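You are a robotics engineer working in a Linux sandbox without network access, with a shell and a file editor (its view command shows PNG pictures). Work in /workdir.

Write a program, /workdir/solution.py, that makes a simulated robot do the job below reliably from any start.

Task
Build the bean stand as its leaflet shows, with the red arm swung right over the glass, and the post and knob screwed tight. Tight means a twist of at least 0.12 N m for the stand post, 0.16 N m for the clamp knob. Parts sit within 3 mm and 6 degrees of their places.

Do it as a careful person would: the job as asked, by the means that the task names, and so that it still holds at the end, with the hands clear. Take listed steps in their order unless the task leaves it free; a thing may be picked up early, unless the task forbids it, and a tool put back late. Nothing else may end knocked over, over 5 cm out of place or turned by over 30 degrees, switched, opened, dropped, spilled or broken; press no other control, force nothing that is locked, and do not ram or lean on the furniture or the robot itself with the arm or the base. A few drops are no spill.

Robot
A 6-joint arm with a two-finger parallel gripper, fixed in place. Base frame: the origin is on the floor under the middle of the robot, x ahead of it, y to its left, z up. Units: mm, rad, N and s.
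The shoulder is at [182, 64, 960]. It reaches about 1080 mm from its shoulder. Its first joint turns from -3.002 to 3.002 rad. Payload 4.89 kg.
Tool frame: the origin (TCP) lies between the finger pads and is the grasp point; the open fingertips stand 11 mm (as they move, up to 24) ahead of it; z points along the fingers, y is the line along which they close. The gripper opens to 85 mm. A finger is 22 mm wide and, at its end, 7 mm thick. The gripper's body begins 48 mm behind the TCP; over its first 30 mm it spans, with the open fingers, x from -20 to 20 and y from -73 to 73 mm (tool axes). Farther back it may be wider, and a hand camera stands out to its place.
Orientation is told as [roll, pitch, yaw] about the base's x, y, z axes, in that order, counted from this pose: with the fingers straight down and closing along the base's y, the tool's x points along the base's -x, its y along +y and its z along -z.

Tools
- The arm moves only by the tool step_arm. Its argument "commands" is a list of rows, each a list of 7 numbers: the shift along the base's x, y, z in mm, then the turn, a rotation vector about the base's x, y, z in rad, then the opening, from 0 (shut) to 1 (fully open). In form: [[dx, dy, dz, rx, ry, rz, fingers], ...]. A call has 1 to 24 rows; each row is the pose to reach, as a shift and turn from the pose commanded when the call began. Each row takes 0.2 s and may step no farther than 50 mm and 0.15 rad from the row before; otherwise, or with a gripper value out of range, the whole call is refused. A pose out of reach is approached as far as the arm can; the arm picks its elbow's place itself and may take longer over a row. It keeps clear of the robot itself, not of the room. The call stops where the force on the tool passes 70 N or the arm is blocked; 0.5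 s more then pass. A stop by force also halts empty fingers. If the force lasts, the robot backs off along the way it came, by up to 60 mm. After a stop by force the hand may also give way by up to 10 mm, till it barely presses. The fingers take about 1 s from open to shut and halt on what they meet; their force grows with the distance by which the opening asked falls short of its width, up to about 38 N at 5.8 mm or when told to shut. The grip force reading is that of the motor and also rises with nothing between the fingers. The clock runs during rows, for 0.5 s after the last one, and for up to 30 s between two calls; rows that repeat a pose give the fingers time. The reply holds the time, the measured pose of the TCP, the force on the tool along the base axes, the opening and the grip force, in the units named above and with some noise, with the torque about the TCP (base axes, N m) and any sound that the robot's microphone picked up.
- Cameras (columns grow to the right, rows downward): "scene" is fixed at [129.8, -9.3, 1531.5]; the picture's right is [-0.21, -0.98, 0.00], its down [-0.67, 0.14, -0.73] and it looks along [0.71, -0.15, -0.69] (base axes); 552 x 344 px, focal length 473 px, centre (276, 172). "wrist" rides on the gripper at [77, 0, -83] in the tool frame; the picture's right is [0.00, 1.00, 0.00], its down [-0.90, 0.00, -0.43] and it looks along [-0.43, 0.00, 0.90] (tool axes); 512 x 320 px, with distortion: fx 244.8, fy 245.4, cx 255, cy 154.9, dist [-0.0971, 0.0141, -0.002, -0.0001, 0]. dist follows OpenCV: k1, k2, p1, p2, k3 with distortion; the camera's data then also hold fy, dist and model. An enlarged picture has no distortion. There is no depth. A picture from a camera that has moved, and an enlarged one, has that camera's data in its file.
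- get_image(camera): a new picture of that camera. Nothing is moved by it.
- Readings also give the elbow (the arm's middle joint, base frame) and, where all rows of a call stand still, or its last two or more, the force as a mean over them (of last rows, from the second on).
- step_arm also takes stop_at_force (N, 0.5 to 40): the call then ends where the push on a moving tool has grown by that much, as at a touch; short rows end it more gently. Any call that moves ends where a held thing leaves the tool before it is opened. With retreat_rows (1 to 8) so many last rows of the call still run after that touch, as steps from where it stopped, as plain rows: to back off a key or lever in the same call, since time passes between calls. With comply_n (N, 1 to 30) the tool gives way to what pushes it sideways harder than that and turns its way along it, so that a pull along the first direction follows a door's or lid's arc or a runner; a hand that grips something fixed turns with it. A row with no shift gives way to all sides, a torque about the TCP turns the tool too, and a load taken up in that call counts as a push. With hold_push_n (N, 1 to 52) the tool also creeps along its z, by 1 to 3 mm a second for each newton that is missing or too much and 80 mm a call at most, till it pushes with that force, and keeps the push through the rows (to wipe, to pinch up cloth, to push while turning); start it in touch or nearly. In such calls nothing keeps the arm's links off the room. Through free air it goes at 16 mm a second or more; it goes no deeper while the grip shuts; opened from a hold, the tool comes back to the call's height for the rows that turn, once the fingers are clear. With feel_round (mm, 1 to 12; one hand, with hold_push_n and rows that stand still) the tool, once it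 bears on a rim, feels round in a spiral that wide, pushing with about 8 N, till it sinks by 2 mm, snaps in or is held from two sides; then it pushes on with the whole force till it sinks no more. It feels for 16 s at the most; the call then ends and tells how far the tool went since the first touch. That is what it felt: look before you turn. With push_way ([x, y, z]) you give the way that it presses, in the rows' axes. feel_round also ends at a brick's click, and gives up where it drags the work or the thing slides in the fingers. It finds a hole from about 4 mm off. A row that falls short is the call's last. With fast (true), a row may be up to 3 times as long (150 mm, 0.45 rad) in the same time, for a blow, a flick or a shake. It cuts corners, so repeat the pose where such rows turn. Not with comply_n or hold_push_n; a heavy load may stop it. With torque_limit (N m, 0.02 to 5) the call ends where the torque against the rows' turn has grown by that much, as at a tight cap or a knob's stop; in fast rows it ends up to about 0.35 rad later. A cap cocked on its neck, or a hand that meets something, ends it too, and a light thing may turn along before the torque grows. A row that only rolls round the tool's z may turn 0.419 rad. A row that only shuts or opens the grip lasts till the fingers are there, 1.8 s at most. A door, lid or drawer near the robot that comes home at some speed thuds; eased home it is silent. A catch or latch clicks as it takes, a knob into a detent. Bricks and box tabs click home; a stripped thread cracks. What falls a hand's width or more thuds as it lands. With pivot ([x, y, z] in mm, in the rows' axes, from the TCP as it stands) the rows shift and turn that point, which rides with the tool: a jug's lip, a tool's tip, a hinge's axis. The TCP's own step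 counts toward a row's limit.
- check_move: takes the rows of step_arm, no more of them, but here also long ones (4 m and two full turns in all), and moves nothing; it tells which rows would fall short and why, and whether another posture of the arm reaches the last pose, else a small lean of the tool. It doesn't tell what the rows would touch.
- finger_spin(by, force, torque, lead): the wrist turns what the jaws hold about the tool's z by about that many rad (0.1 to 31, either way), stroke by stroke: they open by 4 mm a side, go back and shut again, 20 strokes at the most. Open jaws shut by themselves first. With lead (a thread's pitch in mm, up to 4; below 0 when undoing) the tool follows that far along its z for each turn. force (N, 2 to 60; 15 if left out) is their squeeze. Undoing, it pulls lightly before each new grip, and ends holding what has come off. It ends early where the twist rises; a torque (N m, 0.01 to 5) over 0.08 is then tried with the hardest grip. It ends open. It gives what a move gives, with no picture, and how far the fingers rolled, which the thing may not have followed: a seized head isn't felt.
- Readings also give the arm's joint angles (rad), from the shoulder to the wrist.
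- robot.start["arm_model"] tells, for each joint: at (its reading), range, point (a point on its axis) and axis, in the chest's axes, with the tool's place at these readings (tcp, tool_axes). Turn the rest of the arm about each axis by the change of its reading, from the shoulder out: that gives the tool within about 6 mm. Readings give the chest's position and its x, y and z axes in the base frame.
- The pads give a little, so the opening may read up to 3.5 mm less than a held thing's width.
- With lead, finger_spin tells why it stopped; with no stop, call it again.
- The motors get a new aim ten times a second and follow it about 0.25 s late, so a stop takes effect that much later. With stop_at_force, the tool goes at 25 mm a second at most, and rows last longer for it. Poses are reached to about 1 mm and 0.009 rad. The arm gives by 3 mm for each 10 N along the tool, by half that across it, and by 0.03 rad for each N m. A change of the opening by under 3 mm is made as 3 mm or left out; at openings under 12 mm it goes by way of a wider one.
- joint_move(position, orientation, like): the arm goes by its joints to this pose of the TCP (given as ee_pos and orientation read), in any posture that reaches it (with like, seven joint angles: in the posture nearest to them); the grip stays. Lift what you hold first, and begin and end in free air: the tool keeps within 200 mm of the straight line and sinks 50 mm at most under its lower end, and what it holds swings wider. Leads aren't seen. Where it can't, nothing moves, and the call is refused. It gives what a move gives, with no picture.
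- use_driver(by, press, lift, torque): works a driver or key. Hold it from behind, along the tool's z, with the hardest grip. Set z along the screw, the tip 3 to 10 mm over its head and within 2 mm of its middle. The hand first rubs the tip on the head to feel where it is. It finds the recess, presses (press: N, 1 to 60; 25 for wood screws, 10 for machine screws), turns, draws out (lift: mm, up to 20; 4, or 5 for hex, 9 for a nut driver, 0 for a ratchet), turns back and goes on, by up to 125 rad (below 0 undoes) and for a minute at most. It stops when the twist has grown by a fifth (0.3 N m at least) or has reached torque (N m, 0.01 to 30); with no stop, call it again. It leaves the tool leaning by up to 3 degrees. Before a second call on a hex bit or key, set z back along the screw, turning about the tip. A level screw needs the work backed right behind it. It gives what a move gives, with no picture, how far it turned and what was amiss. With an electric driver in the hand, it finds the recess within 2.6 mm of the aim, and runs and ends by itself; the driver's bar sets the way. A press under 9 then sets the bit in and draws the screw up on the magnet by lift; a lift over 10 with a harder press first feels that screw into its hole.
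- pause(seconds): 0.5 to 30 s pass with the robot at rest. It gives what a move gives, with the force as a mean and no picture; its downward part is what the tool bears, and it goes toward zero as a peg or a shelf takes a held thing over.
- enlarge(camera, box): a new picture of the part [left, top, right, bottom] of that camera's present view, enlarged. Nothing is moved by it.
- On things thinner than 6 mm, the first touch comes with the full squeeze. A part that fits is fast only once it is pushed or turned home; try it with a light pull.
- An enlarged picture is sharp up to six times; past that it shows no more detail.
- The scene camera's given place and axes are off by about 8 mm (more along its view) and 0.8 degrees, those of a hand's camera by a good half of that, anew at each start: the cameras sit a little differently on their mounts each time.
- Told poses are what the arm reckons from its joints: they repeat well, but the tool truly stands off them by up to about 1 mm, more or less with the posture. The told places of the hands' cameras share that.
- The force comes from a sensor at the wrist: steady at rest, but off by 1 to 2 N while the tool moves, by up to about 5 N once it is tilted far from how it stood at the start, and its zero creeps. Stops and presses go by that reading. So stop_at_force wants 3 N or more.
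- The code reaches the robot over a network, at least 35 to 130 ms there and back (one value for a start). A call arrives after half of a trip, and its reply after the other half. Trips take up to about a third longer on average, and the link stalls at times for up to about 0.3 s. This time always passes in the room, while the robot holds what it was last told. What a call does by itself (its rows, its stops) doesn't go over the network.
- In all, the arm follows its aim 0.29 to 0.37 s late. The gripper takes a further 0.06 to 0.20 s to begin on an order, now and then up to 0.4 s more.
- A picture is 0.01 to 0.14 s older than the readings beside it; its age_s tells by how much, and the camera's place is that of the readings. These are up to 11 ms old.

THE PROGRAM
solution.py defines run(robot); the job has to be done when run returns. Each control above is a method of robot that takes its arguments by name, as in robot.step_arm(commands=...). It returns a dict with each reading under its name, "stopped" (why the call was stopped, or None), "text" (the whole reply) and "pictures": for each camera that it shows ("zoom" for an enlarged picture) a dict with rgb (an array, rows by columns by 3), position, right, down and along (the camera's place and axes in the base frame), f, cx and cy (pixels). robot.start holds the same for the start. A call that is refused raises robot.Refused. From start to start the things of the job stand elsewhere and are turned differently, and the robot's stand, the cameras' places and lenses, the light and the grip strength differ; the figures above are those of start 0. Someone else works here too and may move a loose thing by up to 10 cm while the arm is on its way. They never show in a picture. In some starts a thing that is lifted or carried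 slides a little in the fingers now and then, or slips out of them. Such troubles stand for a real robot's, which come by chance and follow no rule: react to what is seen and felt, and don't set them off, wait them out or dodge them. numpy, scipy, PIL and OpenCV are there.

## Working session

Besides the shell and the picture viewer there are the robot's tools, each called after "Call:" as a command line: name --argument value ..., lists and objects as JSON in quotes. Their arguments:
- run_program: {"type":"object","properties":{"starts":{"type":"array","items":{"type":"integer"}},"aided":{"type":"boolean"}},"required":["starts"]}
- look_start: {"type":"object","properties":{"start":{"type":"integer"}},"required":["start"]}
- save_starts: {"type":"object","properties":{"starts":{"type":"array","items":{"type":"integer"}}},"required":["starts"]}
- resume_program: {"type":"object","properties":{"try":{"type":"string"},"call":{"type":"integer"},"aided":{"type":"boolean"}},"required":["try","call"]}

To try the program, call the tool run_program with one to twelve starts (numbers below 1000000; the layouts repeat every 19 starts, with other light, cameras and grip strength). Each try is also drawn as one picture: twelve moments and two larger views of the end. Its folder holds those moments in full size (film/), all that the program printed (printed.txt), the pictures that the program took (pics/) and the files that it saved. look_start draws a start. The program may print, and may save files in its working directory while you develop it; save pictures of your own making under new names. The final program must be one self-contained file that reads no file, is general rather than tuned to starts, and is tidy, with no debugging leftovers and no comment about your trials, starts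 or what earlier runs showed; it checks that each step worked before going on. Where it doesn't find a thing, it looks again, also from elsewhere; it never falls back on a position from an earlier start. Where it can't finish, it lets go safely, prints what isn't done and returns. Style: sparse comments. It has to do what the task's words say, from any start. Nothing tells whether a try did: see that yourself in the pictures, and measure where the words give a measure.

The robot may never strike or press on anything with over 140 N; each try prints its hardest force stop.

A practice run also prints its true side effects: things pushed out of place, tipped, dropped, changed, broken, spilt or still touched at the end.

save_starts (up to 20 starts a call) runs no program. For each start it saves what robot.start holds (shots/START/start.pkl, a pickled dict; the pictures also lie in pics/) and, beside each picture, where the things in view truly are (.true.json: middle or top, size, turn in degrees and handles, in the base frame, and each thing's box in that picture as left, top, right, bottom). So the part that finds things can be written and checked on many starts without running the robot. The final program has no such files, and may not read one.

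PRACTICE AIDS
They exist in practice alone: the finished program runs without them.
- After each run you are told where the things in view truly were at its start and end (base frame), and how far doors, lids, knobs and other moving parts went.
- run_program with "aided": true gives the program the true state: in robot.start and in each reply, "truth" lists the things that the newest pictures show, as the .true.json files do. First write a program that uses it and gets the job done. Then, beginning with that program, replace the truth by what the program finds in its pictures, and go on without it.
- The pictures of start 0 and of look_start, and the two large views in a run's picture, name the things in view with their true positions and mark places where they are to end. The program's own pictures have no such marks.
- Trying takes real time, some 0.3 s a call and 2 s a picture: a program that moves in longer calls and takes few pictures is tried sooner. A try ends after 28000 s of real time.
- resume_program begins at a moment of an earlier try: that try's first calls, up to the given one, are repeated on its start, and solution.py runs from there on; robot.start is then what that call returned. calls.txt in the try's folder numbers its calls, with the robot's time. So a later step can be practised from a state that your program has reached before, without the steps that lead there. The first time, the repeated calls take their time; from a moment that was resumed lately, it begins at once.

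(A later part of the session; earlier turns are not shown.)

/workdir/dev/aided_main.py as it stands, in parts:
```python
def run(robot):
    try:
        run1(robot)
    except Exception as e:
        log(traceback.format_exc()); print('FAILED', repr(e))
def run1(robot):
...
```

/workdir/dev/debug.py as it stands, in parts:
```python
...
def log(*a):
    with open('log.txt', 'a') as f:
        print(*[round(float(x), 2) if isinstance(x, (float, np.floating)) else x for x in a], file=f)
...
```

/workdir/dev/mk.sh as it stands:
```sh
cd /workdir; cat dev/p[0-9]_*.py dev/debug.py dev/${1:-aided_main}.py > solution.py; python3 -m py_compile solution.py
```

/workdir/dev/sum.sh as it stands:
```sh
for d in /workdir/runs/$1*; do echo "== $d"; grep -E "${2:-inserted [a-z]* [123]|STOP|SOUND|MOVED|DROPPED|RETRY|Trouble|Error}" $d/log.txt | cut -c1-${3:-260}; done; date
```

Call:
run_program --starts '[22,24,31,33,34,35,36,37]' --aided true

```text
start 22: the program ran to its end; ended at 780 s after 422 calls; force stops 1, the hardest at 78 N; side effects: none; picture: runs/023_start22/film.png
truly, at the start (base frame, mm): stand base middle [770.0, 41.0, 741.0], turned -36.0 degrees; glass cradle middle [894.0, -58.0, 742.0], turned 134.0 degrees; measuring glass middle [904.0, -204.0, 763.0], turned -97.0 degrees; spacer sleeve middle [559.0, -82.0, 745.0], turned -108.0 degrees; swing arm middle [692.0, -104.0, 741.0], turned 57.0 degrees; bean hopper middle [642.0, -24.0, 772.0], turned 124.0 degrees; stopper rod middle [578.0, 69.0, 806.0], turned -45.0 degrees; hopper cover middle [769.0, -267.0, 742.0], turned 42.0 degrees; stand post middle [537.0, 28.0, 800.0], turned -45.0 degrees; clamp knob middle [619.0, -199.0, 741.0], turned -161.0 degrees;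 blue bulb adapter middle [387.0, 101.0, 777.0], turned -45.0 degrees; green bulb adapter middle [443.0, 158.0, 777.0], turned -45.0 degrees; red bulb middle [326.0, 162.0, 772.0], turned -45.0 degrees; blue bulb middle [383.0, 218.0, 772.0], turned -45.0 degrees; dome night light middle [265.0, 223.0, 773.0], turned -45.0 degrees; yellow bulb adapter middle [322.0, 279.0, 777.0], turned -45.0 degrees
truly, at the end (base frame, mm): stand base middle [770.0, 41.0, 741.0], turned -37.0 degrees; glass cradle middle [807.0, 14.0, 756.0], turned 123.0 degrees; measuring glass middle [807.0, 14.0, 781.0], turned -88.0 degrees; spacer sleeve middle [727.0, 74.0, 830.0], turned -164.0 degrees; swing arm middle [769.0, 42.0, 854.0], turned -37.0 degrees; bean hopper middle [807.0, 14.0, 868.0], turned 130.0 degrees; stopper rod middle [808.0, 14.0, 900.0], turned -47.0 degrees; hopper cover middle [808.0, 13.0, 917.0], turned 63.0 degrees; stand post middle [726.0, 74.0, 810.0], turned -67.0 degrees; clamp knob middle [726.0, 74.0, 878.0], turned -131.0 degrees; bean stand leaflet middle [926.0, 134.0, 863.0], turned -45.0 degrees; lens box middle [951.0, -279.0, 739.0], turned 43.0 degrees; parcel tape roll middle [1160.0, -57.0, 754.0], turned 135.0 degrees
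truly, parts that move: brown mailer left inner wall turns from 90 (shut) to 0 (open) degrees: 0 at the start, 0 to 0 on the way, 0 at the end; brown mailer left wall top turns from 90 (shut) to 0 (open) degrees: 0 at the start, 0 to 0 on the way, 0 at the end; brown mailer left outer wall turns from 90 (shut) to 0 (open) degrees: -0 at the start, -0 to -0 on the way, -0 at the end; brown mailer left back ear turns from 90 (shut) to 0 (open) degrees: 0 at the start, 0 to 0 on the way, 0 at the end; brown mailer left lid wing turns from 90 (shut) to 0 (open) degrees: 0 at the start, 0 to 0 on the way, 0 at the end; brown mailer left front ear turns from 90 (shut) to 0 (open) degrees: -0 at the start, -0 to -0 on the way, -0 at the end
ALL DONE

start 24: the program ran to its end; ended at 796 s after 427 calls; force stops 0; side effects: none; picture: runs/023_start24/film.png
truly, at the start (base frame, mm): stand base middle [843.0, 71.0, 741.0], turned -45.0 degrees; glass cradle middle [853.0, -135.0, 742.0], turned 78.0 degrees; measuring glass middle [923.0, -64.0, 763.0], turned 12.0 degrees; spacer sleeve middle [690.0, 62.0, 745.0], turned -139.0 degrees; swing arm middle [761.0, -46.0, 741.0], turned 158.0 degrees; bean hopper middle [613.0, 197.0, 772.0], turned 104.0 degrees; stopper rod middle [649.0, 140.0, 806.0], turned -45.0 degrees; hopper cover middle [697.0, -142.0, 742.0], turned -74.0 degrees; stand post middle [608.0, 99.0, 800.0], turned -45.0 degrees; clamp knob middle [631.0, -2.0, 741.0], turned 69.0 degrees; blue bulb adapter middle [458.0, 172.0, 777.0], turned -45.0 degrees; green bulb adapter middle [514.0, 228.0, 777.0], turned -45.0 degrees
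truly, at the end (base frame, mm): stand base middle [843.0, 71.0, 741.0], turned -46.0 degrees; glass cradle middle [875.0, 39.0, 756.0], turned 157.0 degrees; measuring glass middle [874.0, 39.0, 781.0], turned 26.0 degrees; spacer sleeve middle [804.0, 110.0, 830.0], turned -121.0 degrees; swing arm middle [841.0, 72.0, 854.0], turned -46.0 degrees; bean hopper middle [874.0, 38.0, 868.0], turned 119.0 degrees; stopper rod middle [876.0, 38.0, 900.0], turned -53.0 degrees; hopper cover middle [876.0, 38.0, 917.0], turned -54.0 degrees; stand post middle [804.0, 110.0, 810.0], turned -66.0 degrees; clamp knob middle [804.0, 110.0, 878.0], turned 91.0 degrees; bean stand leaflet middle [938.0, 228.0, 863.0], turned -43.0 degrees; lens box middle [1022.0, -209.0, 739.0], turned 43.0 degrees; fuse box middle [955.0, -276.0, 739.0], turned 39.0 degrees; parcel tape roll middle [1230.0, 14.0, 754.0], turned 135.0 degrees
truly, parts that move: brown mailer left inner wall turns from 90 (shut) to 0 (open) degrees: 0 at the start, 0 to 0 on the way, 0 at the end; brown mailer left wall top turns from 90 (shut) to 0 (open) degrees: 0 at the start, 0 to 0 on the way, 0 at the end; brown mailer left front ear turns from 90 (shut) to 0 (open) degrees: -0 at the start, -0 to -0 on the way, -0 at the end; brown mailer left outer wall turns from 90 (shut) to 0 (open) degrees: -0 at the start, -0 to -0 on the way, -0 at the end; brown mailer left back ear turns from 90 (shut) to 0 (open) degrees: 0 at the start, 0 to 0 on the way, 0 at the end; brown mailer left lid wing turns from 90 (shut) to 0 (open) degrees: 0 at the start, 0 to 0 on the way, 0 at the end
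ALL DONE

start 31: the program ran to its end; ended at 812 s after 423 calls; force stops 0; side effects: none; picture: runs/023_start31/film.png
truly, at the start (base frame, mm): stand base middle [903.0, 67.0, 741.0], turned -63.0 degrees; glass cradle middle [1070.0, -40.0, 742.0], turned 26.0 degrees; measuring glass middle [920.0, -193.0, 763.0], turned -80.0 degrees; spacer sleeve middle [624.0, 65.0, 745.0], turned -28.0 degrees; swing arm middle [795.0, -4.0, 741.0], turned -52.0 degrees; bean hopper middle [643.0, 173.0, 772.0], turned 52.0 degrees; stopper rod middle [720.0, 140.0, 806.0], turned -45.0 degrees; hopper cover middle [786.0, -119.0, 742.0], turned 149.0 degrees; stand post middle [679.0, 99.0, 800.0], turned -45.0 degrees; clamp knob middle [723.0, -70.0, 741.0], turned -39.0 degrees
truly, at the end (base frame, mm): stand base middle [902.0, 67.0, 741.0], turned -62.0 degrees; glass cradle middle [923.0, 26.0, 756.0], turned 26.0 degrees; measuring glass middle [923.0, 25.0, 781.0], turned -64.0 degrees; spacer sleeve middle [877.0, 115.0, 830.0], turned -61.0 degrees; swing arm middle [902.0, 68.0, 854.0], turned -62.0 degrees; bean hopper middle [924.0, 27.0, 868.0], turned 40.0 degrees; stopper rod middle [925.0, 27.0, 900.0], turned -53.0 degrees; hopper cover middle [925.0, 27.0, 917.0], turned 172.0 degrees; stand post middle [877.0, 115.0, 810.0], turned -121.0 degrees; clamp knob middle [877.0, 115.0, 878.0], turned -22.0 degrees; bean stand leaflet middle [1071.0, 200.0, 863.0], turned -46.0 degrees; lens box middle [1092.0, -209.0, 739.0], turned 43.0 degrees; fuse box middle [1025.0, -276.0, 739.0], turned 39.0 degrees
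truly, parts that move: brown mailer left inner wall turns from 90 (shut) to 0 (open) degrees: 0 at the start, 0 to 0 on the way, 0 at the end; brown mailer left lid wing turns from 90 (shut) to 0 (open) degrees: 0 at the start, 0 to 0 on the way, 0 at the end; brown mailer left wall top turns from 90 (shut) to 0 (open) degrees: 0 at the start, 0 to 0 on the way, 0 at the end; brown mailer left outer wall turns from 90 (shut) to 0 (open) degrees: -0 at the start, -0 to -0 on the way, -0 at the end; brown mailer left back ear turns from 90 (shut) to 0 (open) degrees: 0 at the start, 0 to 0 on the way, 0 at the end; brown mailer left front ear turns from 90 (shut) to 0 (open) degrees: -0 at the start, -0 to -0 on the way, -0 at the end
ALL DONE

start 33: the program ran to its end; ended at 553 s after 399 calls; force stops 0; side effects: none; picture: runs/023_start33/film.png
truly, at the start (base frame, mm): stand base middle [855.0, 15.0, 741.0], turned 127.0 degrees; glass cradle middle [1015.0, -108.0, 742.0], turned 118.0 degrees; measuring glass middle [843.0, -251.0, 763.0], turned 23.0 degrees; spacer sleeve middle [681.0, 222.0, 745.0], turned 135.0 degrees; swing arm middle [742.0, -53.0, 741.0], turned -74.0 degrees; bean hopper middle [509.0, 13.0, 772.0], turned -92.0 degrees; stopper rod middle [649.0, 69.0, 806.0], turned -45.0 degrees; hopper cover middle [807.0, -156.0, 742.0], turned 66.0 degrees; stand post middle [608.0, 28.0, 800.0], turned -45.0 degrees; clamp knob middle [628.0, -99.0, 741.0], turned 100.0 degrees; blue bulb adapter middle [457.0, 101.0, 777.0], turned -45.0 degrees; green bulb adapter middle [514.0, 158.0, 777.0], turned -45.0 degrees; red bulb middle [397.0, 162.0, 772.0], turned -45.0 degrees; blue bulb middle [453.0, 218.0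, 772.0], turned -45.0 degrees; dome night light middle [336.0, 223.0, 773.0], turned -45.0 degrees; yellow bulb adapter middle [392.0, 279.0, 777.0], turned -45.0 degrees
truly, at the end (base frame, mm): stand base middle [855.0, 15.0, 741.0], turned 127.0 degrees; glass cradle middle [828.0, 50.0, 756.0], turned 104.0 degrees; measuring glass middle [829.0, 49.0, 781.0], turned 44.0 degrees; swing arm middle [742.0, -53.0, 741.0], turned -74.0 degrees; bean hopper middle [509.0, 13.0, 772.0], turned -92.0 degrees; stopper rod middle [649.0, 69.0, 806.0], turned -45.0 degrees; hopper cover middle [807.0, -156.0, 742.0], turned 66.0 degrees; stand post middle [888.0, -29.0, 810.0], turned -75.0 degrees; clamp knob middle [628.0, -99.0, 741.0], turned 100.0 degrees; bean stand leaflet middle [950.0, 183.0, 863.0], turned -45.0 degrees; lens box middle [1022.0, -279.0, 739.0], turned 43.0 degrees; parcel tape roll middle [1230.0, -57.0, 754.0], turned 135.0 degrees; brown mailer left inner wall middle [1017.0, -372.0, 731.0], turned to 0.0 degrees (shut 90.0, open 0.0); brown mailer left wall top middle [1040.0, -395.0, 731.0], turned to 0.0 degrees (shut 90.0, open 0.0); green bulb adapter middle [514.0, 158.0, 777.0], turned -45.0 degrees; brown mailer left back ear middle [1128.0, -364.0, 731.0], turned to 0.0 degrees (shut 90.0, open 0.0)
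truly, parts that move: brown mailer left inner wall turns from 90 (shut) to 0 (open) degrees: 0 at the start, 0 to 0 on the way, 0 at the end; brown mailer left wall top turns from 90 (shut) to 0 (open) degrees: 0 at the start, 0 to 0 on the way, 0 at the end; brown mailer left lid wing turns from 90 (shut) to 0 (open) degrees: 0 at the start, 0 to 0 on the way, 0 at the end; brown mailer left back ear turns from 90 (shut) to 0 (open) degrees: 0 at the start, 0 to 0 on the way, 0 at the end; brown mailer back wall turns from 90 (shut) to 0 (open) degrees: -0 at the start, -0 to -0 on the way, -0 at the end; brown mailer left outer wall turns from 90 (shut) to 0 (open) degrees: -0 at the start, -0 to -0 on the way, -0 at the end; brown mailer left front ear turns from 90 (shut) to 0 (open) degrees: -0 at the start, -0 to -0 on the way, -0 at the end
FAILED Trouble('the thread does not take')

start 34: the program ran to its end; ended at 821 s after 432 calls; force stops 0; side effects: none; picture: runs/023_start34/film.png
truly, at the start (base frame, mm): stand base middle [814.0, 57.0, 741.0], turned -47.0 degrees; glass cradle middle [947.0, -45.0, 742.0], turned 128.0 degrees; measuring glass middle [870.0, -224.0, 763.0], turned -77.0 degrees; spacer sleeve middle [824.0, -277.0, 745.0], turned -33.0 degrees; swing arm middle [690.0, -9.0, 741.0], turned -58.0 degrees; bean hopper middle [636.0, 214.0, 772.0], turned -119.0 degrees; stopper rod middle [614.0, 105.0, 806.0], turned -45.0 degrees; hopper cover middle [728.0, -187.0, 742.0], turned 103.0 degrees; stand post middle [573.0, 64.0, 800.0], turned -45.0 degrees; clamp knob middle [609.0, -81.0, 741.0], turned 56.0 degrees; blue bulb middle [418.0, 254.0, 772.0], turned -45.0 degrees; yellow bulb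 adapter middle [357.0, 315.0, 777.0], turned -45.0 degrees; red bulb middle [361.0, 197.0, 772.0], turned -45.0 degrees; green bulb adapter middle [479.0, 193.0, 777.0], turned -45.0 degrees; dome night light middle [301.0, 258.0, 773.0], turned -45.0 degrees; blue bulb adapter middle [422.0, 136.0, 777.0], turned -45.0 degrees
truly, at the end (base frame, mm): stand base middle [814.0, 57.0, 741.0], turned -47.0 degrees; glass cradle middle [845.0, 24.0, 756.0], turned 123.0 degrees; measuring glass middle [845.0, 23.0, 781.0], turned -61.0 degrees; spacer sleeve middle [776.0, 97.0, 830.0], turned -7.0 degrees; swing arm middle [812.0, 58.0, 854.0], turned -48.0 degrees; bean hopper middle [843.0, 23.0, 868.0], turned -135.0 degrees; stopper rod middle [844.0, 22.0, 900.0], turned -51.0 degrees; hopper cover middle [844.0, 23.0, 917.0], turned 122.0 degrees; stand post middle [776.0, 97.0, 810.0], turned -70.0 degrees; clamp knob middle [776.0, 97.0, 878.0], turned 78.0 degrees; bean stand leaflet middle [950.0, 179.0, 863.0], turned -45.0 degrees; lens box middle [986.0, -244.0, 739.0], turned 43.0 degrees; fuse box middle [919.0, -311.0, 739.0], turned 39.0 degrees; parcel tape roll middle [1195.0, -21.0, 754.0], turned 135.0 degrees
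truly, parts that move: brown mailer left inner wall turns from 90 (shut) to 0 (open) degrees: 0 at the start, 0 to 0 on the way, 0 at the end; brown mailer left wall top turns from 90 (shut) to 0 (open) degrees: 0 at the start, 0 to 0 on the way, 0 at the end; brown mailer left outer wall turns from 90 (shut) to 0 (open) degrees: -0 at the start, -0 to -0 on the way, -0 at the end; brown mailer left front ear turns from 90 (shut) to 0 (open) degrees: -0 at the start, -0 to -0 on the way, -0 at the end; brown mailer left lid wing turns from 90 (shut) to 0 (open) degrees: 0 at the start, 0 to 0 on the way, 0 at the end; brown mailer left back ear turns from 90 (shut) to 0 (open) degrees: 0 at the start, 0 to 0 on the way, 0 at the end
ALL DONE

start 35: the program ran to its end; ended at 53 s after 48 calls; force stops 0; side effects: none; picture: runs/023_start35/film.png
truly, at the start (base frame, mm): stand base middle [836.0, 93.0, 741.0], turned -30.0 degrees; glass cradle middle [1069.0, -98.0, 742.0], turned 62.0 degrees; measuring glass middle [916.0, -82.0, 763.0], turned 118.0 degrees; spacer sleeve middle [739.0, 265.0, 745.0], turned -166.0 degrees; swing arm middle [790.0, -107.0, 741.0], turned -42.0 degrees; bean hopper middle [626.0, -60.0, 772.0], turned 81.0 degrees; stopper rod middle [649.0, 140.0, 806.0], turned -45.0 degrees; hopper cover middle [533.0, 43.0, 742.0], turned 68.0 degrees; stand post middle [608.0, 99.0, 800.0], turned -45.0 degrees; clamp knob middle [725.0, -141.0, 741.0], turned -29.0 degrees; blue bulb adapter middle [458.0, 172.0, 777.0], turned -45.0 degrees; green bulb adapter middle [514.0, 228.0, 777.0], turned -45.0 degrees; red bulb middle [397.0, 233.0, 772.0], turned -45.0 degrees; blue bulb middle [453.0, 289.0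, 772.0], turned -45.0 degrees; dome night light middle [336.0, 293.0, 773.0], turned -45.0 degrees; yellow bulb adapter middle [392.0, 350.0, 777.0], turned -45.0 degrees
truly, at the end (base frame, mm): stand base middle [836.0, 93.0, 741.0], turned -30.0 degrees; glass cradle middle [1069.0, -98.0, 742.0], turned 62.0 degrees; measuring glass middle [916.0, -82.0, 763.0], turned 118.0 degrees; spacer sleeve middle [739.0, 265.0, 745.0], turned -166.0 degrees; swing arm middle [790.0, -107.0, 741.0], turned -42.0 degrees; bean hopper middle [626.0, -60.0, 772.0], turned 81.0 degrees; stopper rod middle [649.0, 140.0, 806.0], turned -45.0 degrees; hopper cover middle [533.0, 43.0, 742.0], turned 68.0 degrees; stand post middle [608.0, 99.0, 800.0], turned -45.0 degrees; clamp knob middle [725.0, -141.0, 741.0], turned -29.0 degrees; blue bulb adapter middle [458.0, 172.0, 777.0], turned -45.0 degrees; green bulb adapter middle [514.0, 228.0, 777.0], turned -45.0 degrees; red bulb middle [397.0, 233.0, 772.0], turned -45.0 degrees; blue bulb middle [453.0, 289.0, 772.0], turned -45.0 degrees; dome night light middle [336.0, 293.0, 773.0], turned -45.0 degrees; yellow bulb adapter middle [392.0, 350.0, 777.0], turned -45.0 degrees
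truly, parts that move: brown mailer left inner wall turns from 90 (shut) to 0 (open) degrees: 0 at the start, 0 to 0 on the way, 0 at the end; brown mailer left wall top turns from 90 (shut) to 0 (open) degrees: 0 at the start, 0 to 0 on the way, 0 at the end; brown mailer left front ear turns from 90 (shut) to 0 (open) degrees: -0 at the start, -0 to -0 on the way, -0 at the end; brown mailer left outer wall turns from 90 (shut) to 0 (open) degrees: -0 at the start, -0 to -0 on the way, -0 at the end
FAILED Trouble('too few sightings to calibrate the camera')

start 36: the program ran to its end; ended at 821 s after 436 calls; force stops 0; side effects: none; picture: runs/023_start36/film.png
truly, at the start (base frame, mm): stand base middle [760.0, 37.0, 741.0], turned -48.0 degrees; glass cradle middle [943.0, -64.0, 742.0], turned -149.0 degrees; measuring glass middle [883.0, -228.0, 763.0], turned 134.0 degrees; spacer sleeve middle [514.0, -15.0, 745.0], turned 120.0 degrees; swing arm middle [699.0, -78.0, 741.0], turned -36.0 degrees; bean hopper middle [665.0, 230.0, 772.0], turned 138.0 degrees; stopper rod middle [614.0, 105.0, 806.0], turned -45.0 degrees; hopper cover middle [818.0, -160.0, 742.0], turned -112.0 degrees; stand post middle [573.0, 64.0, 800.0], turned -45.0 degrees; clamp knob middle [797.0, -257.0, 741.0], turned 51.0 degrees; blue bulb adapter middle [422.0, 136.0, 777.0], turned -45.0 degrees; green bulb adapter middle [479.0, 193.0, 777.0], turned -45.0 degrees; red bulb middle [361.0, 197.0, 772.0], turned -45.0 degrees; blue bulb middle [418.0, 254.0, 772.0], turned -45.0 degrees
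truly, at the end (base frame, mm): stand base middle [759.0, 37.0, 741.0], turned -48.0 degrees; glass cradle middle [790.0, 4.0, 756.0], turned -147.0 degrees; measuring glass middle [790.0, 4.0, 781.0], turned 149.0 degrees; spacer sleeve middle [723.0, 78.0, 830.0], turned 101.0 degrees; swing arm middle [758.0, 38.0, 854.0], turned -49.0 degrees; bean hopper middle [788.0, 2.0, 868.0], turned 117.0 degrees; stopper rod middle [789.0, 2.0, 900.0], turned -53.0 degrees; hopper cover middle [789.0, 1.0, 917.0], turned -101.0 degrees; stand post middle [723.0, 78.0, 810.0], turned -71.0 degrees; clamp knob middle [723.0, 78.0, 878.0], turned 78.0 degrees; bean stand leaflet middle [950.0, 179.0, 863.0], turned -45.0 degrees; lens box middle [986.0, -244.0, 739.0], turned 43.0 degrees; green bulb adapter middle [479.0, 193.0, 777.0], turned -45.0 degrees; fuse box middle [919.0, -311.0, 739.0], turned 39.0 degrees
truly, parts that move: brown mailer left inner wall turns from 90 (shut) to 0 (open) degrees: 0 at the start, 0 to 0 on the way, 0 at the end; brown mailer left wall top turns from 90 (shut) to 0 (open) degrees: 0 at the start, 0 to 0 on the way, 0 at the end; brown mailer left outer wall turns from 90 (shut) to 0 (open) degrees: -0 at the start, -0 to -0 on the way, -0 at the end; brown mailer left front ear turns from 90 (shut) to 0 (open) degrees: -0 at the start, -0 to -0 on the way, -0 at the end; brown mailer left lid wing turns from 90 (shut) to 0 (open) degrees: 0 at the start, 0 to 0 on the way, 0 at the end; brown mailer left back ear turns from 90 (shut) to 0 (open) degrees: 0 at the start, 0 to 0 on the way, 0 at the end
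ALL DONE

start 37: the program ran to its end; ended at 819 s after 452 calls; force stops 0; side effects: none; picture: runs/023_start37/film.png
truly, at the start (base frame, mm): stand base middle [772.0, 174.0, 741.0], turned -50.0 degrees; glass cradle middle [967.0, -45.0, 742.0], turned -66.0 degrees; measuring glass middle [844.0, -8.0, 763.0], turned -57.0 degrees; spacer sleeve middle [792.0, -58.0, 745.0], turned -141.0 degrees; swing arm middle [647.0, 89.0, 741.0], turned 113.0 degrees; bean hopper middle [645.0, 338.0, 772.0], turned -102.0 degrees; stopper rod middle [578.0, 211.0, 806.0], turned -45.0 degrees; hopper cover middle [711.0, -116.0, 742.0], turned 44.0 degrees; stand post middle [537.0, 170.0, 800.0], turned -45.0 degrees; clamp knob middle [578.0, 19.0, 741.0], turned -128.0 degrees; blue bulb adapter middle [387.0, 243.0, 777.0], turned -45.0 degrees; green bulb adapter middle [443.0, 299.0, 777.0], turned -45.0 degrees; red bulb middle [326.0, 303.0, 772.0], turned -45.0 degrees; blue bulb middle [383.0, 360.0, 772.0], turned -45.0 degrees; dome night light middle [265.0, 364.0, 773.0], turned -45.0 degrees; yellow bulb adapter middle [322.0, 421.0, 777.0], turned -45.0 degrees
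truly, at the end (base frame, mm): stand base middle [772.0, 174.0, 741.0], turned -50.0 degrees; glass cradle middle [801.0, 139.0, 756.0], turned -55.0 degrees; measuring glass middle [801.0, 139.0, 781.0], turned -47.0 degrees; spacer sleeve middle [736.0, 216.0, 830.0], turned -126.0 degrees; swing arm middle [771.0, 175.0, 854.0], turned -50.0 degrees; bean hopper middle [801.0, 140.0, 868.0], turned -121.0 degrees; stopper rod middle [802.0, 140.0, 900.0], turned -52.0 degrees; hopper cover middle [802.0, 139.0, 917.0], turned 68.0 degrees; stand post middle [737.0, 216.0, 810.0], turned -52.0 degrees; clamp knob middle [737.0, 216.0, 878.0], turned -112.0 degrees; bean stand leaflet middle [921.0, 281.0, 863.0], turned -45.0 degrees; lens box middle [951.0, -138.0, 739.0], turned 43.0 degrees
truly, parts that move: brown mailer left inner wall turns from 90 (shut) to 0 (open) degrees: 0 at the start, 0 to 0 on the way, 0 at the end; brown mailer left wall top turns from 90 (shut) to 0 (open) degrees: 0 at the start, 0 to 0 on the way, 0 at the end; brown mailer left front ear turns from 90 (shut) to 0 (open) degrees: -0 at the start, -0 to -0 on the way, -0 at the end; brown mailer left outer wall turns from 90 (shut) to 0 (open) degrees: -0 at the start, -0 to -0 on the way, -0 at the end; brown mailer left back ear turns from 90 (shut) to 0 (open) degrees: 0 at the start, 0 to 0 on the way, 0 at the end; brown mailer left lid wing turns from 90 (shut) to 0 (open) degrees: 0 at the start, 0 to 0 on the way, 0 at the end
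ALL DONE
```

```bash
cd /workdir && sh dev/sum.sh 023; grep -v "None \[\]$" runs/023_start22/texts.txt | grep -v "enlarge\|get_image" | cut -c1-330
```

```text
== /workdir/runs/023_start22
== /workdir/runs/023_start24
MOVED glass [ 85.   -23.    -0.44] 3.0 while going for glass
RETRY moved 100.0
== /workdir/runs/023_start31
== /workdir/runs/023_start33
    raise Trouble("the thread does not take")
<run_path>.Trouble: the thread does not take
== /workdir/runs/023_start34
inserted sleeve 1 [-0.56  0.01  0.27] [1.5, 0.6, 1.1]
== /workdir/runs/023_start35
    raise Trouble("too few sightings to calibrate the camera")
<run_path>.Trouble: too few sightings to calibrate the camera
== /workdir/runs/023_start36
inserted sleeve 1 [ 0.83  1.07 -1.5 ] [-1.0, -1.5, 0.8]
== /workdir/runs/023_start37
inserted sleeve 1 [-0.82  0.49  0.51] [1.3, 1.5, 0.7]
RETRY the fingers met something on the way down to the arm 329.9
MOVED arm [92.22 -8.52 -1.12] 25.25 while going for arm
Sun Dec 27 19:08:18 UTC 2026grep: runs/023_start22/texts.txt: No such file or directory
```

```bash
cd /workdir && grep -E "twist|gripped post" runs/023_start33/log.txt | cut -c1-260; head -5 runs/023_start35/log.txt | cut -c1-200; python3 - <<'EOF'
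p='dev/aided_main.py'; s=open(p).read()
print(s[:200])
s=s.replace("        run1(robot)\n","        run1(Spy(robot))\n")
open(p,'w').write(s)
open('dev/debug.py','a').write('''STD = 't,ee_pos,orientation,contact_force,moment,grip_width,gripper_force,joint angles,elbow,chest position,chest axes,mean force'.split(',')
class Spy:
    def __init__(self, robot): self.r = robot; self.n = 0
    def __getattr__(self, k):
        v = getattr(self.r, k)
        if k in ('start', 'Refused'): return v
        def call(**kw):
            out = v(**kw); self.n += 1
            if out.get('stopped') and 'as much as was asked' not in out['stopped'] and 'it sank' not in out['stopped']:
                log("STOP", self.n, k, out.get('t'), out.get('ee_pos'), out['stopped'][:170])
            with open('texts.txt', 'a') as f:
                print(self.n, k, out.get('t'), out.get('ee_pos'), out.get('contact_force'), out.get('grip_width'), {a: b for a, b in kw.items() if a != 'commands'}, [l for l in out['text'].splitlines() if l.split(':')[0] not in STD and k not in ('enlarge', 'get_image')], file=f)
            snd = [l for l in out['text'].splitlines() if 'sound' in l or 'heard' in l]
            if snd: log("SOUND", self.n, k, out.get('t'), snd)
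            return out
        return call
''')
EOF
sh dev/mk.sh;  grep -h "gripped post" runs/02[23]*/log.txt | awk '{print $(NF-2), $(NF-3)}' | tr '\n' ';'
```

```text
gripped post [ 0.33 -0.66 -0.6 ] 11.9 23.8 [0.32 0.  ]
  twist on [-0.01 -0.    0.01 -0.01  0.03 -0.02  0.12  0.17  0.18  0.12  0.09  0.17  0.21  0.17  0.14  0.08  0.16  0.14  0.08  0.18  0.15  0.1   0.1 ] [-3.2, -1.3, 0.2]
  twist on [0.16 0.14 0.1  0.07 0.16 0.1  0.09 0.17 0.11 0.1  0.11 0.18 0.17 0.14 0.1  0.12 0.16 0.16 0.13 0.07 0.18 0.14 0.1  0.11 0.18 0.16 0.14 0.07 0.15 0.12 0.12 0.1 ] [0.2, -0.2, -0.1]
  twist on [0.16 0.14 0.1  0.03 0.17 0.1  0.07 0.12 0.1  0.1  0.07 0.13 0.08 0.18 0.12 0.1  0.06 0.12 0.1  0.07 0.14 0.1  0.04 0.14 0.12 0.08 0.15] [0.4, 0.1, -0.2]
    twist = self.twist(FIRM, 1.2 * TIGHT[name])
  File "solution.py", line 1070, in twist
Traceback (most recent call last):
  File "solution.py", line 1180, in run
    run1(robot)
    ~~~~^^^^^^^
  File "solution.py", line 1202, in run1
def run(robot):
    try:
        run1(robot)
    except Exception as e:
        log(traceback.format_exc()); print('FAILED', repr(e))
def run1(robot):
    job = Job(robot)
    job.frames = true_frames
[0.29 35.7;[0.33 35.6;[0.33 40.0;[0.39 21.8;[0.33 34.7;[0.8 24.6;[0.32 44.1;[0.29 35.8;[0.33 35.9;[1.24 24.8;[0.32 23.8;[0.38 26.8;[0.38 29.5;[0.33 27.8;
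```

Call:
run_program --starts '[22]' --aided true

```text
start 22: the program ran to its end; ended at 790 s after 433 calls; force stops 1, the hardest at 79 N; side effects: none; picture: runs/024_start22/film.png
truly, at the start (base frame, mm): stand base middle [770.0, 41.0, 741.0], turned -36.0 degrees; glass cradle middle [894.0, -58.0, 742.0], turned 134.0 degrees; measuring glass middle [904.0, -204.0, 763.0], turned -97.0 degrees; spacer sleeve middle [559.0, -82.0, 745.0], turned -108.0 degrees; swing arm middle [692.0, -104.0, 741.0], turned 57.0 degrees; bean hopper middle [642.0, -24.0, 772.0], turned 124.0 degrees; stopper rod middle [578.0, 69.0, 806.0], turned -45.0 degrees; hopper cover middle [769.0, -267.0, 742.0], turned 42.0 degrees; stand post middle [537.0, 28.0, 800.0], turned -45.0 degrees; clamp knob middle [619.0, -199.0, 741.0], turned -161.0 degrees; blue bulb adapter middle [387.0, 101.0, 777.0], turned -45.0 degrees; green bulb adapter middle [443.0, 158.0, 777.0], turned -45.0 degrees; red bulb middle [326.0, 162.0, 772.0], turned -45.0 degrees; blue bulb middle [383.0, 218.0, 772.0], turned -45.0 degrees; dome night light middle [265.0, 223.0, 773.0], turned -45.0 degrees; yellow bulb adapter middle [322.0, 279.0, 777.0], turned -45.0 degrees
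truly, at the end (base frame, mm): stand base middle [770.0, 41.0, 741.0], turned -36.0 degrees; glass cradle middle [807.0, 14.0, 756.0], turned 123.0 degrees; measuring glass middle [807.0, 14.0, 781.0], turned -85.0 degrees; spacer sleeve middle [726.0, 74.0, 830.0], turned -150.0 degrees; swing arm middle [769.0, 42.0, 854.0], turned -36.0 degrees; bean hopper middle [807.0, 14.0, 868.0], turned 130.0 degrees; stopper rod middle [808.0, 14.0, 900.0], turned -47.0 degrees; hopper cover middle [699.0, -126.0, 742.0], turned 51.0 degrees; stand post middle [726.0, 73.0, 810.0], turned -67.0 degrees; clamp knob middle [726.0, 73.0, 878.0], turned -134.0 degrees; bean stand leaflet middle [926.0, 134.0, 863.0], turned -45.0 degrees; lens box middle [951.0, -279.0, 739.0], turned 43.0 degrees; fuse box middle [884.0, -346.0, 739.0], turned 39.0 degrees; green bulb adapter middle [443.0, 158.0, 777.0], turned -45.0 degrees; blue bulb adapter middle [387.0, 101.0, 777.0], turned -45.0 degrees; brown mailer left inner wall middle [946.0, -372.0, 731.0], turned to 0.0 degrees (shut 90.0, open 0.0)
truly, parts that move: brown mailer left inner wall turns from 90 (shut) to 0 (open) degrees: 0 at the start, 0 to 0 on the way, 0 at the end; brown mailer left wall top turns from 90 (shut) to 0 (open) degrees: 0 at the start, 0 to 0 on the way, 0 at the end; brown mailer left outer wall turns from 90 (shut) to 0 (open) degrees: -0 at the start, -0 to -0 on the way, -0 at the end; brown mailer left back ear turns from 90 (shut) to 0 (open) degrees: 0 at the start, 0 to 0 on the way, 0 at the end; brown mailer left lid wing turns from 90 (shut) to 0 (open) degrees: 0 at the start, 0 to 0 on the way, 0 at the end; brown mailer left front ear turns from 90 (shut) to 0 (open) degrees: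 -0 at the start, -0 to -0 on the way, -0 at the end
DROPPED cover
```

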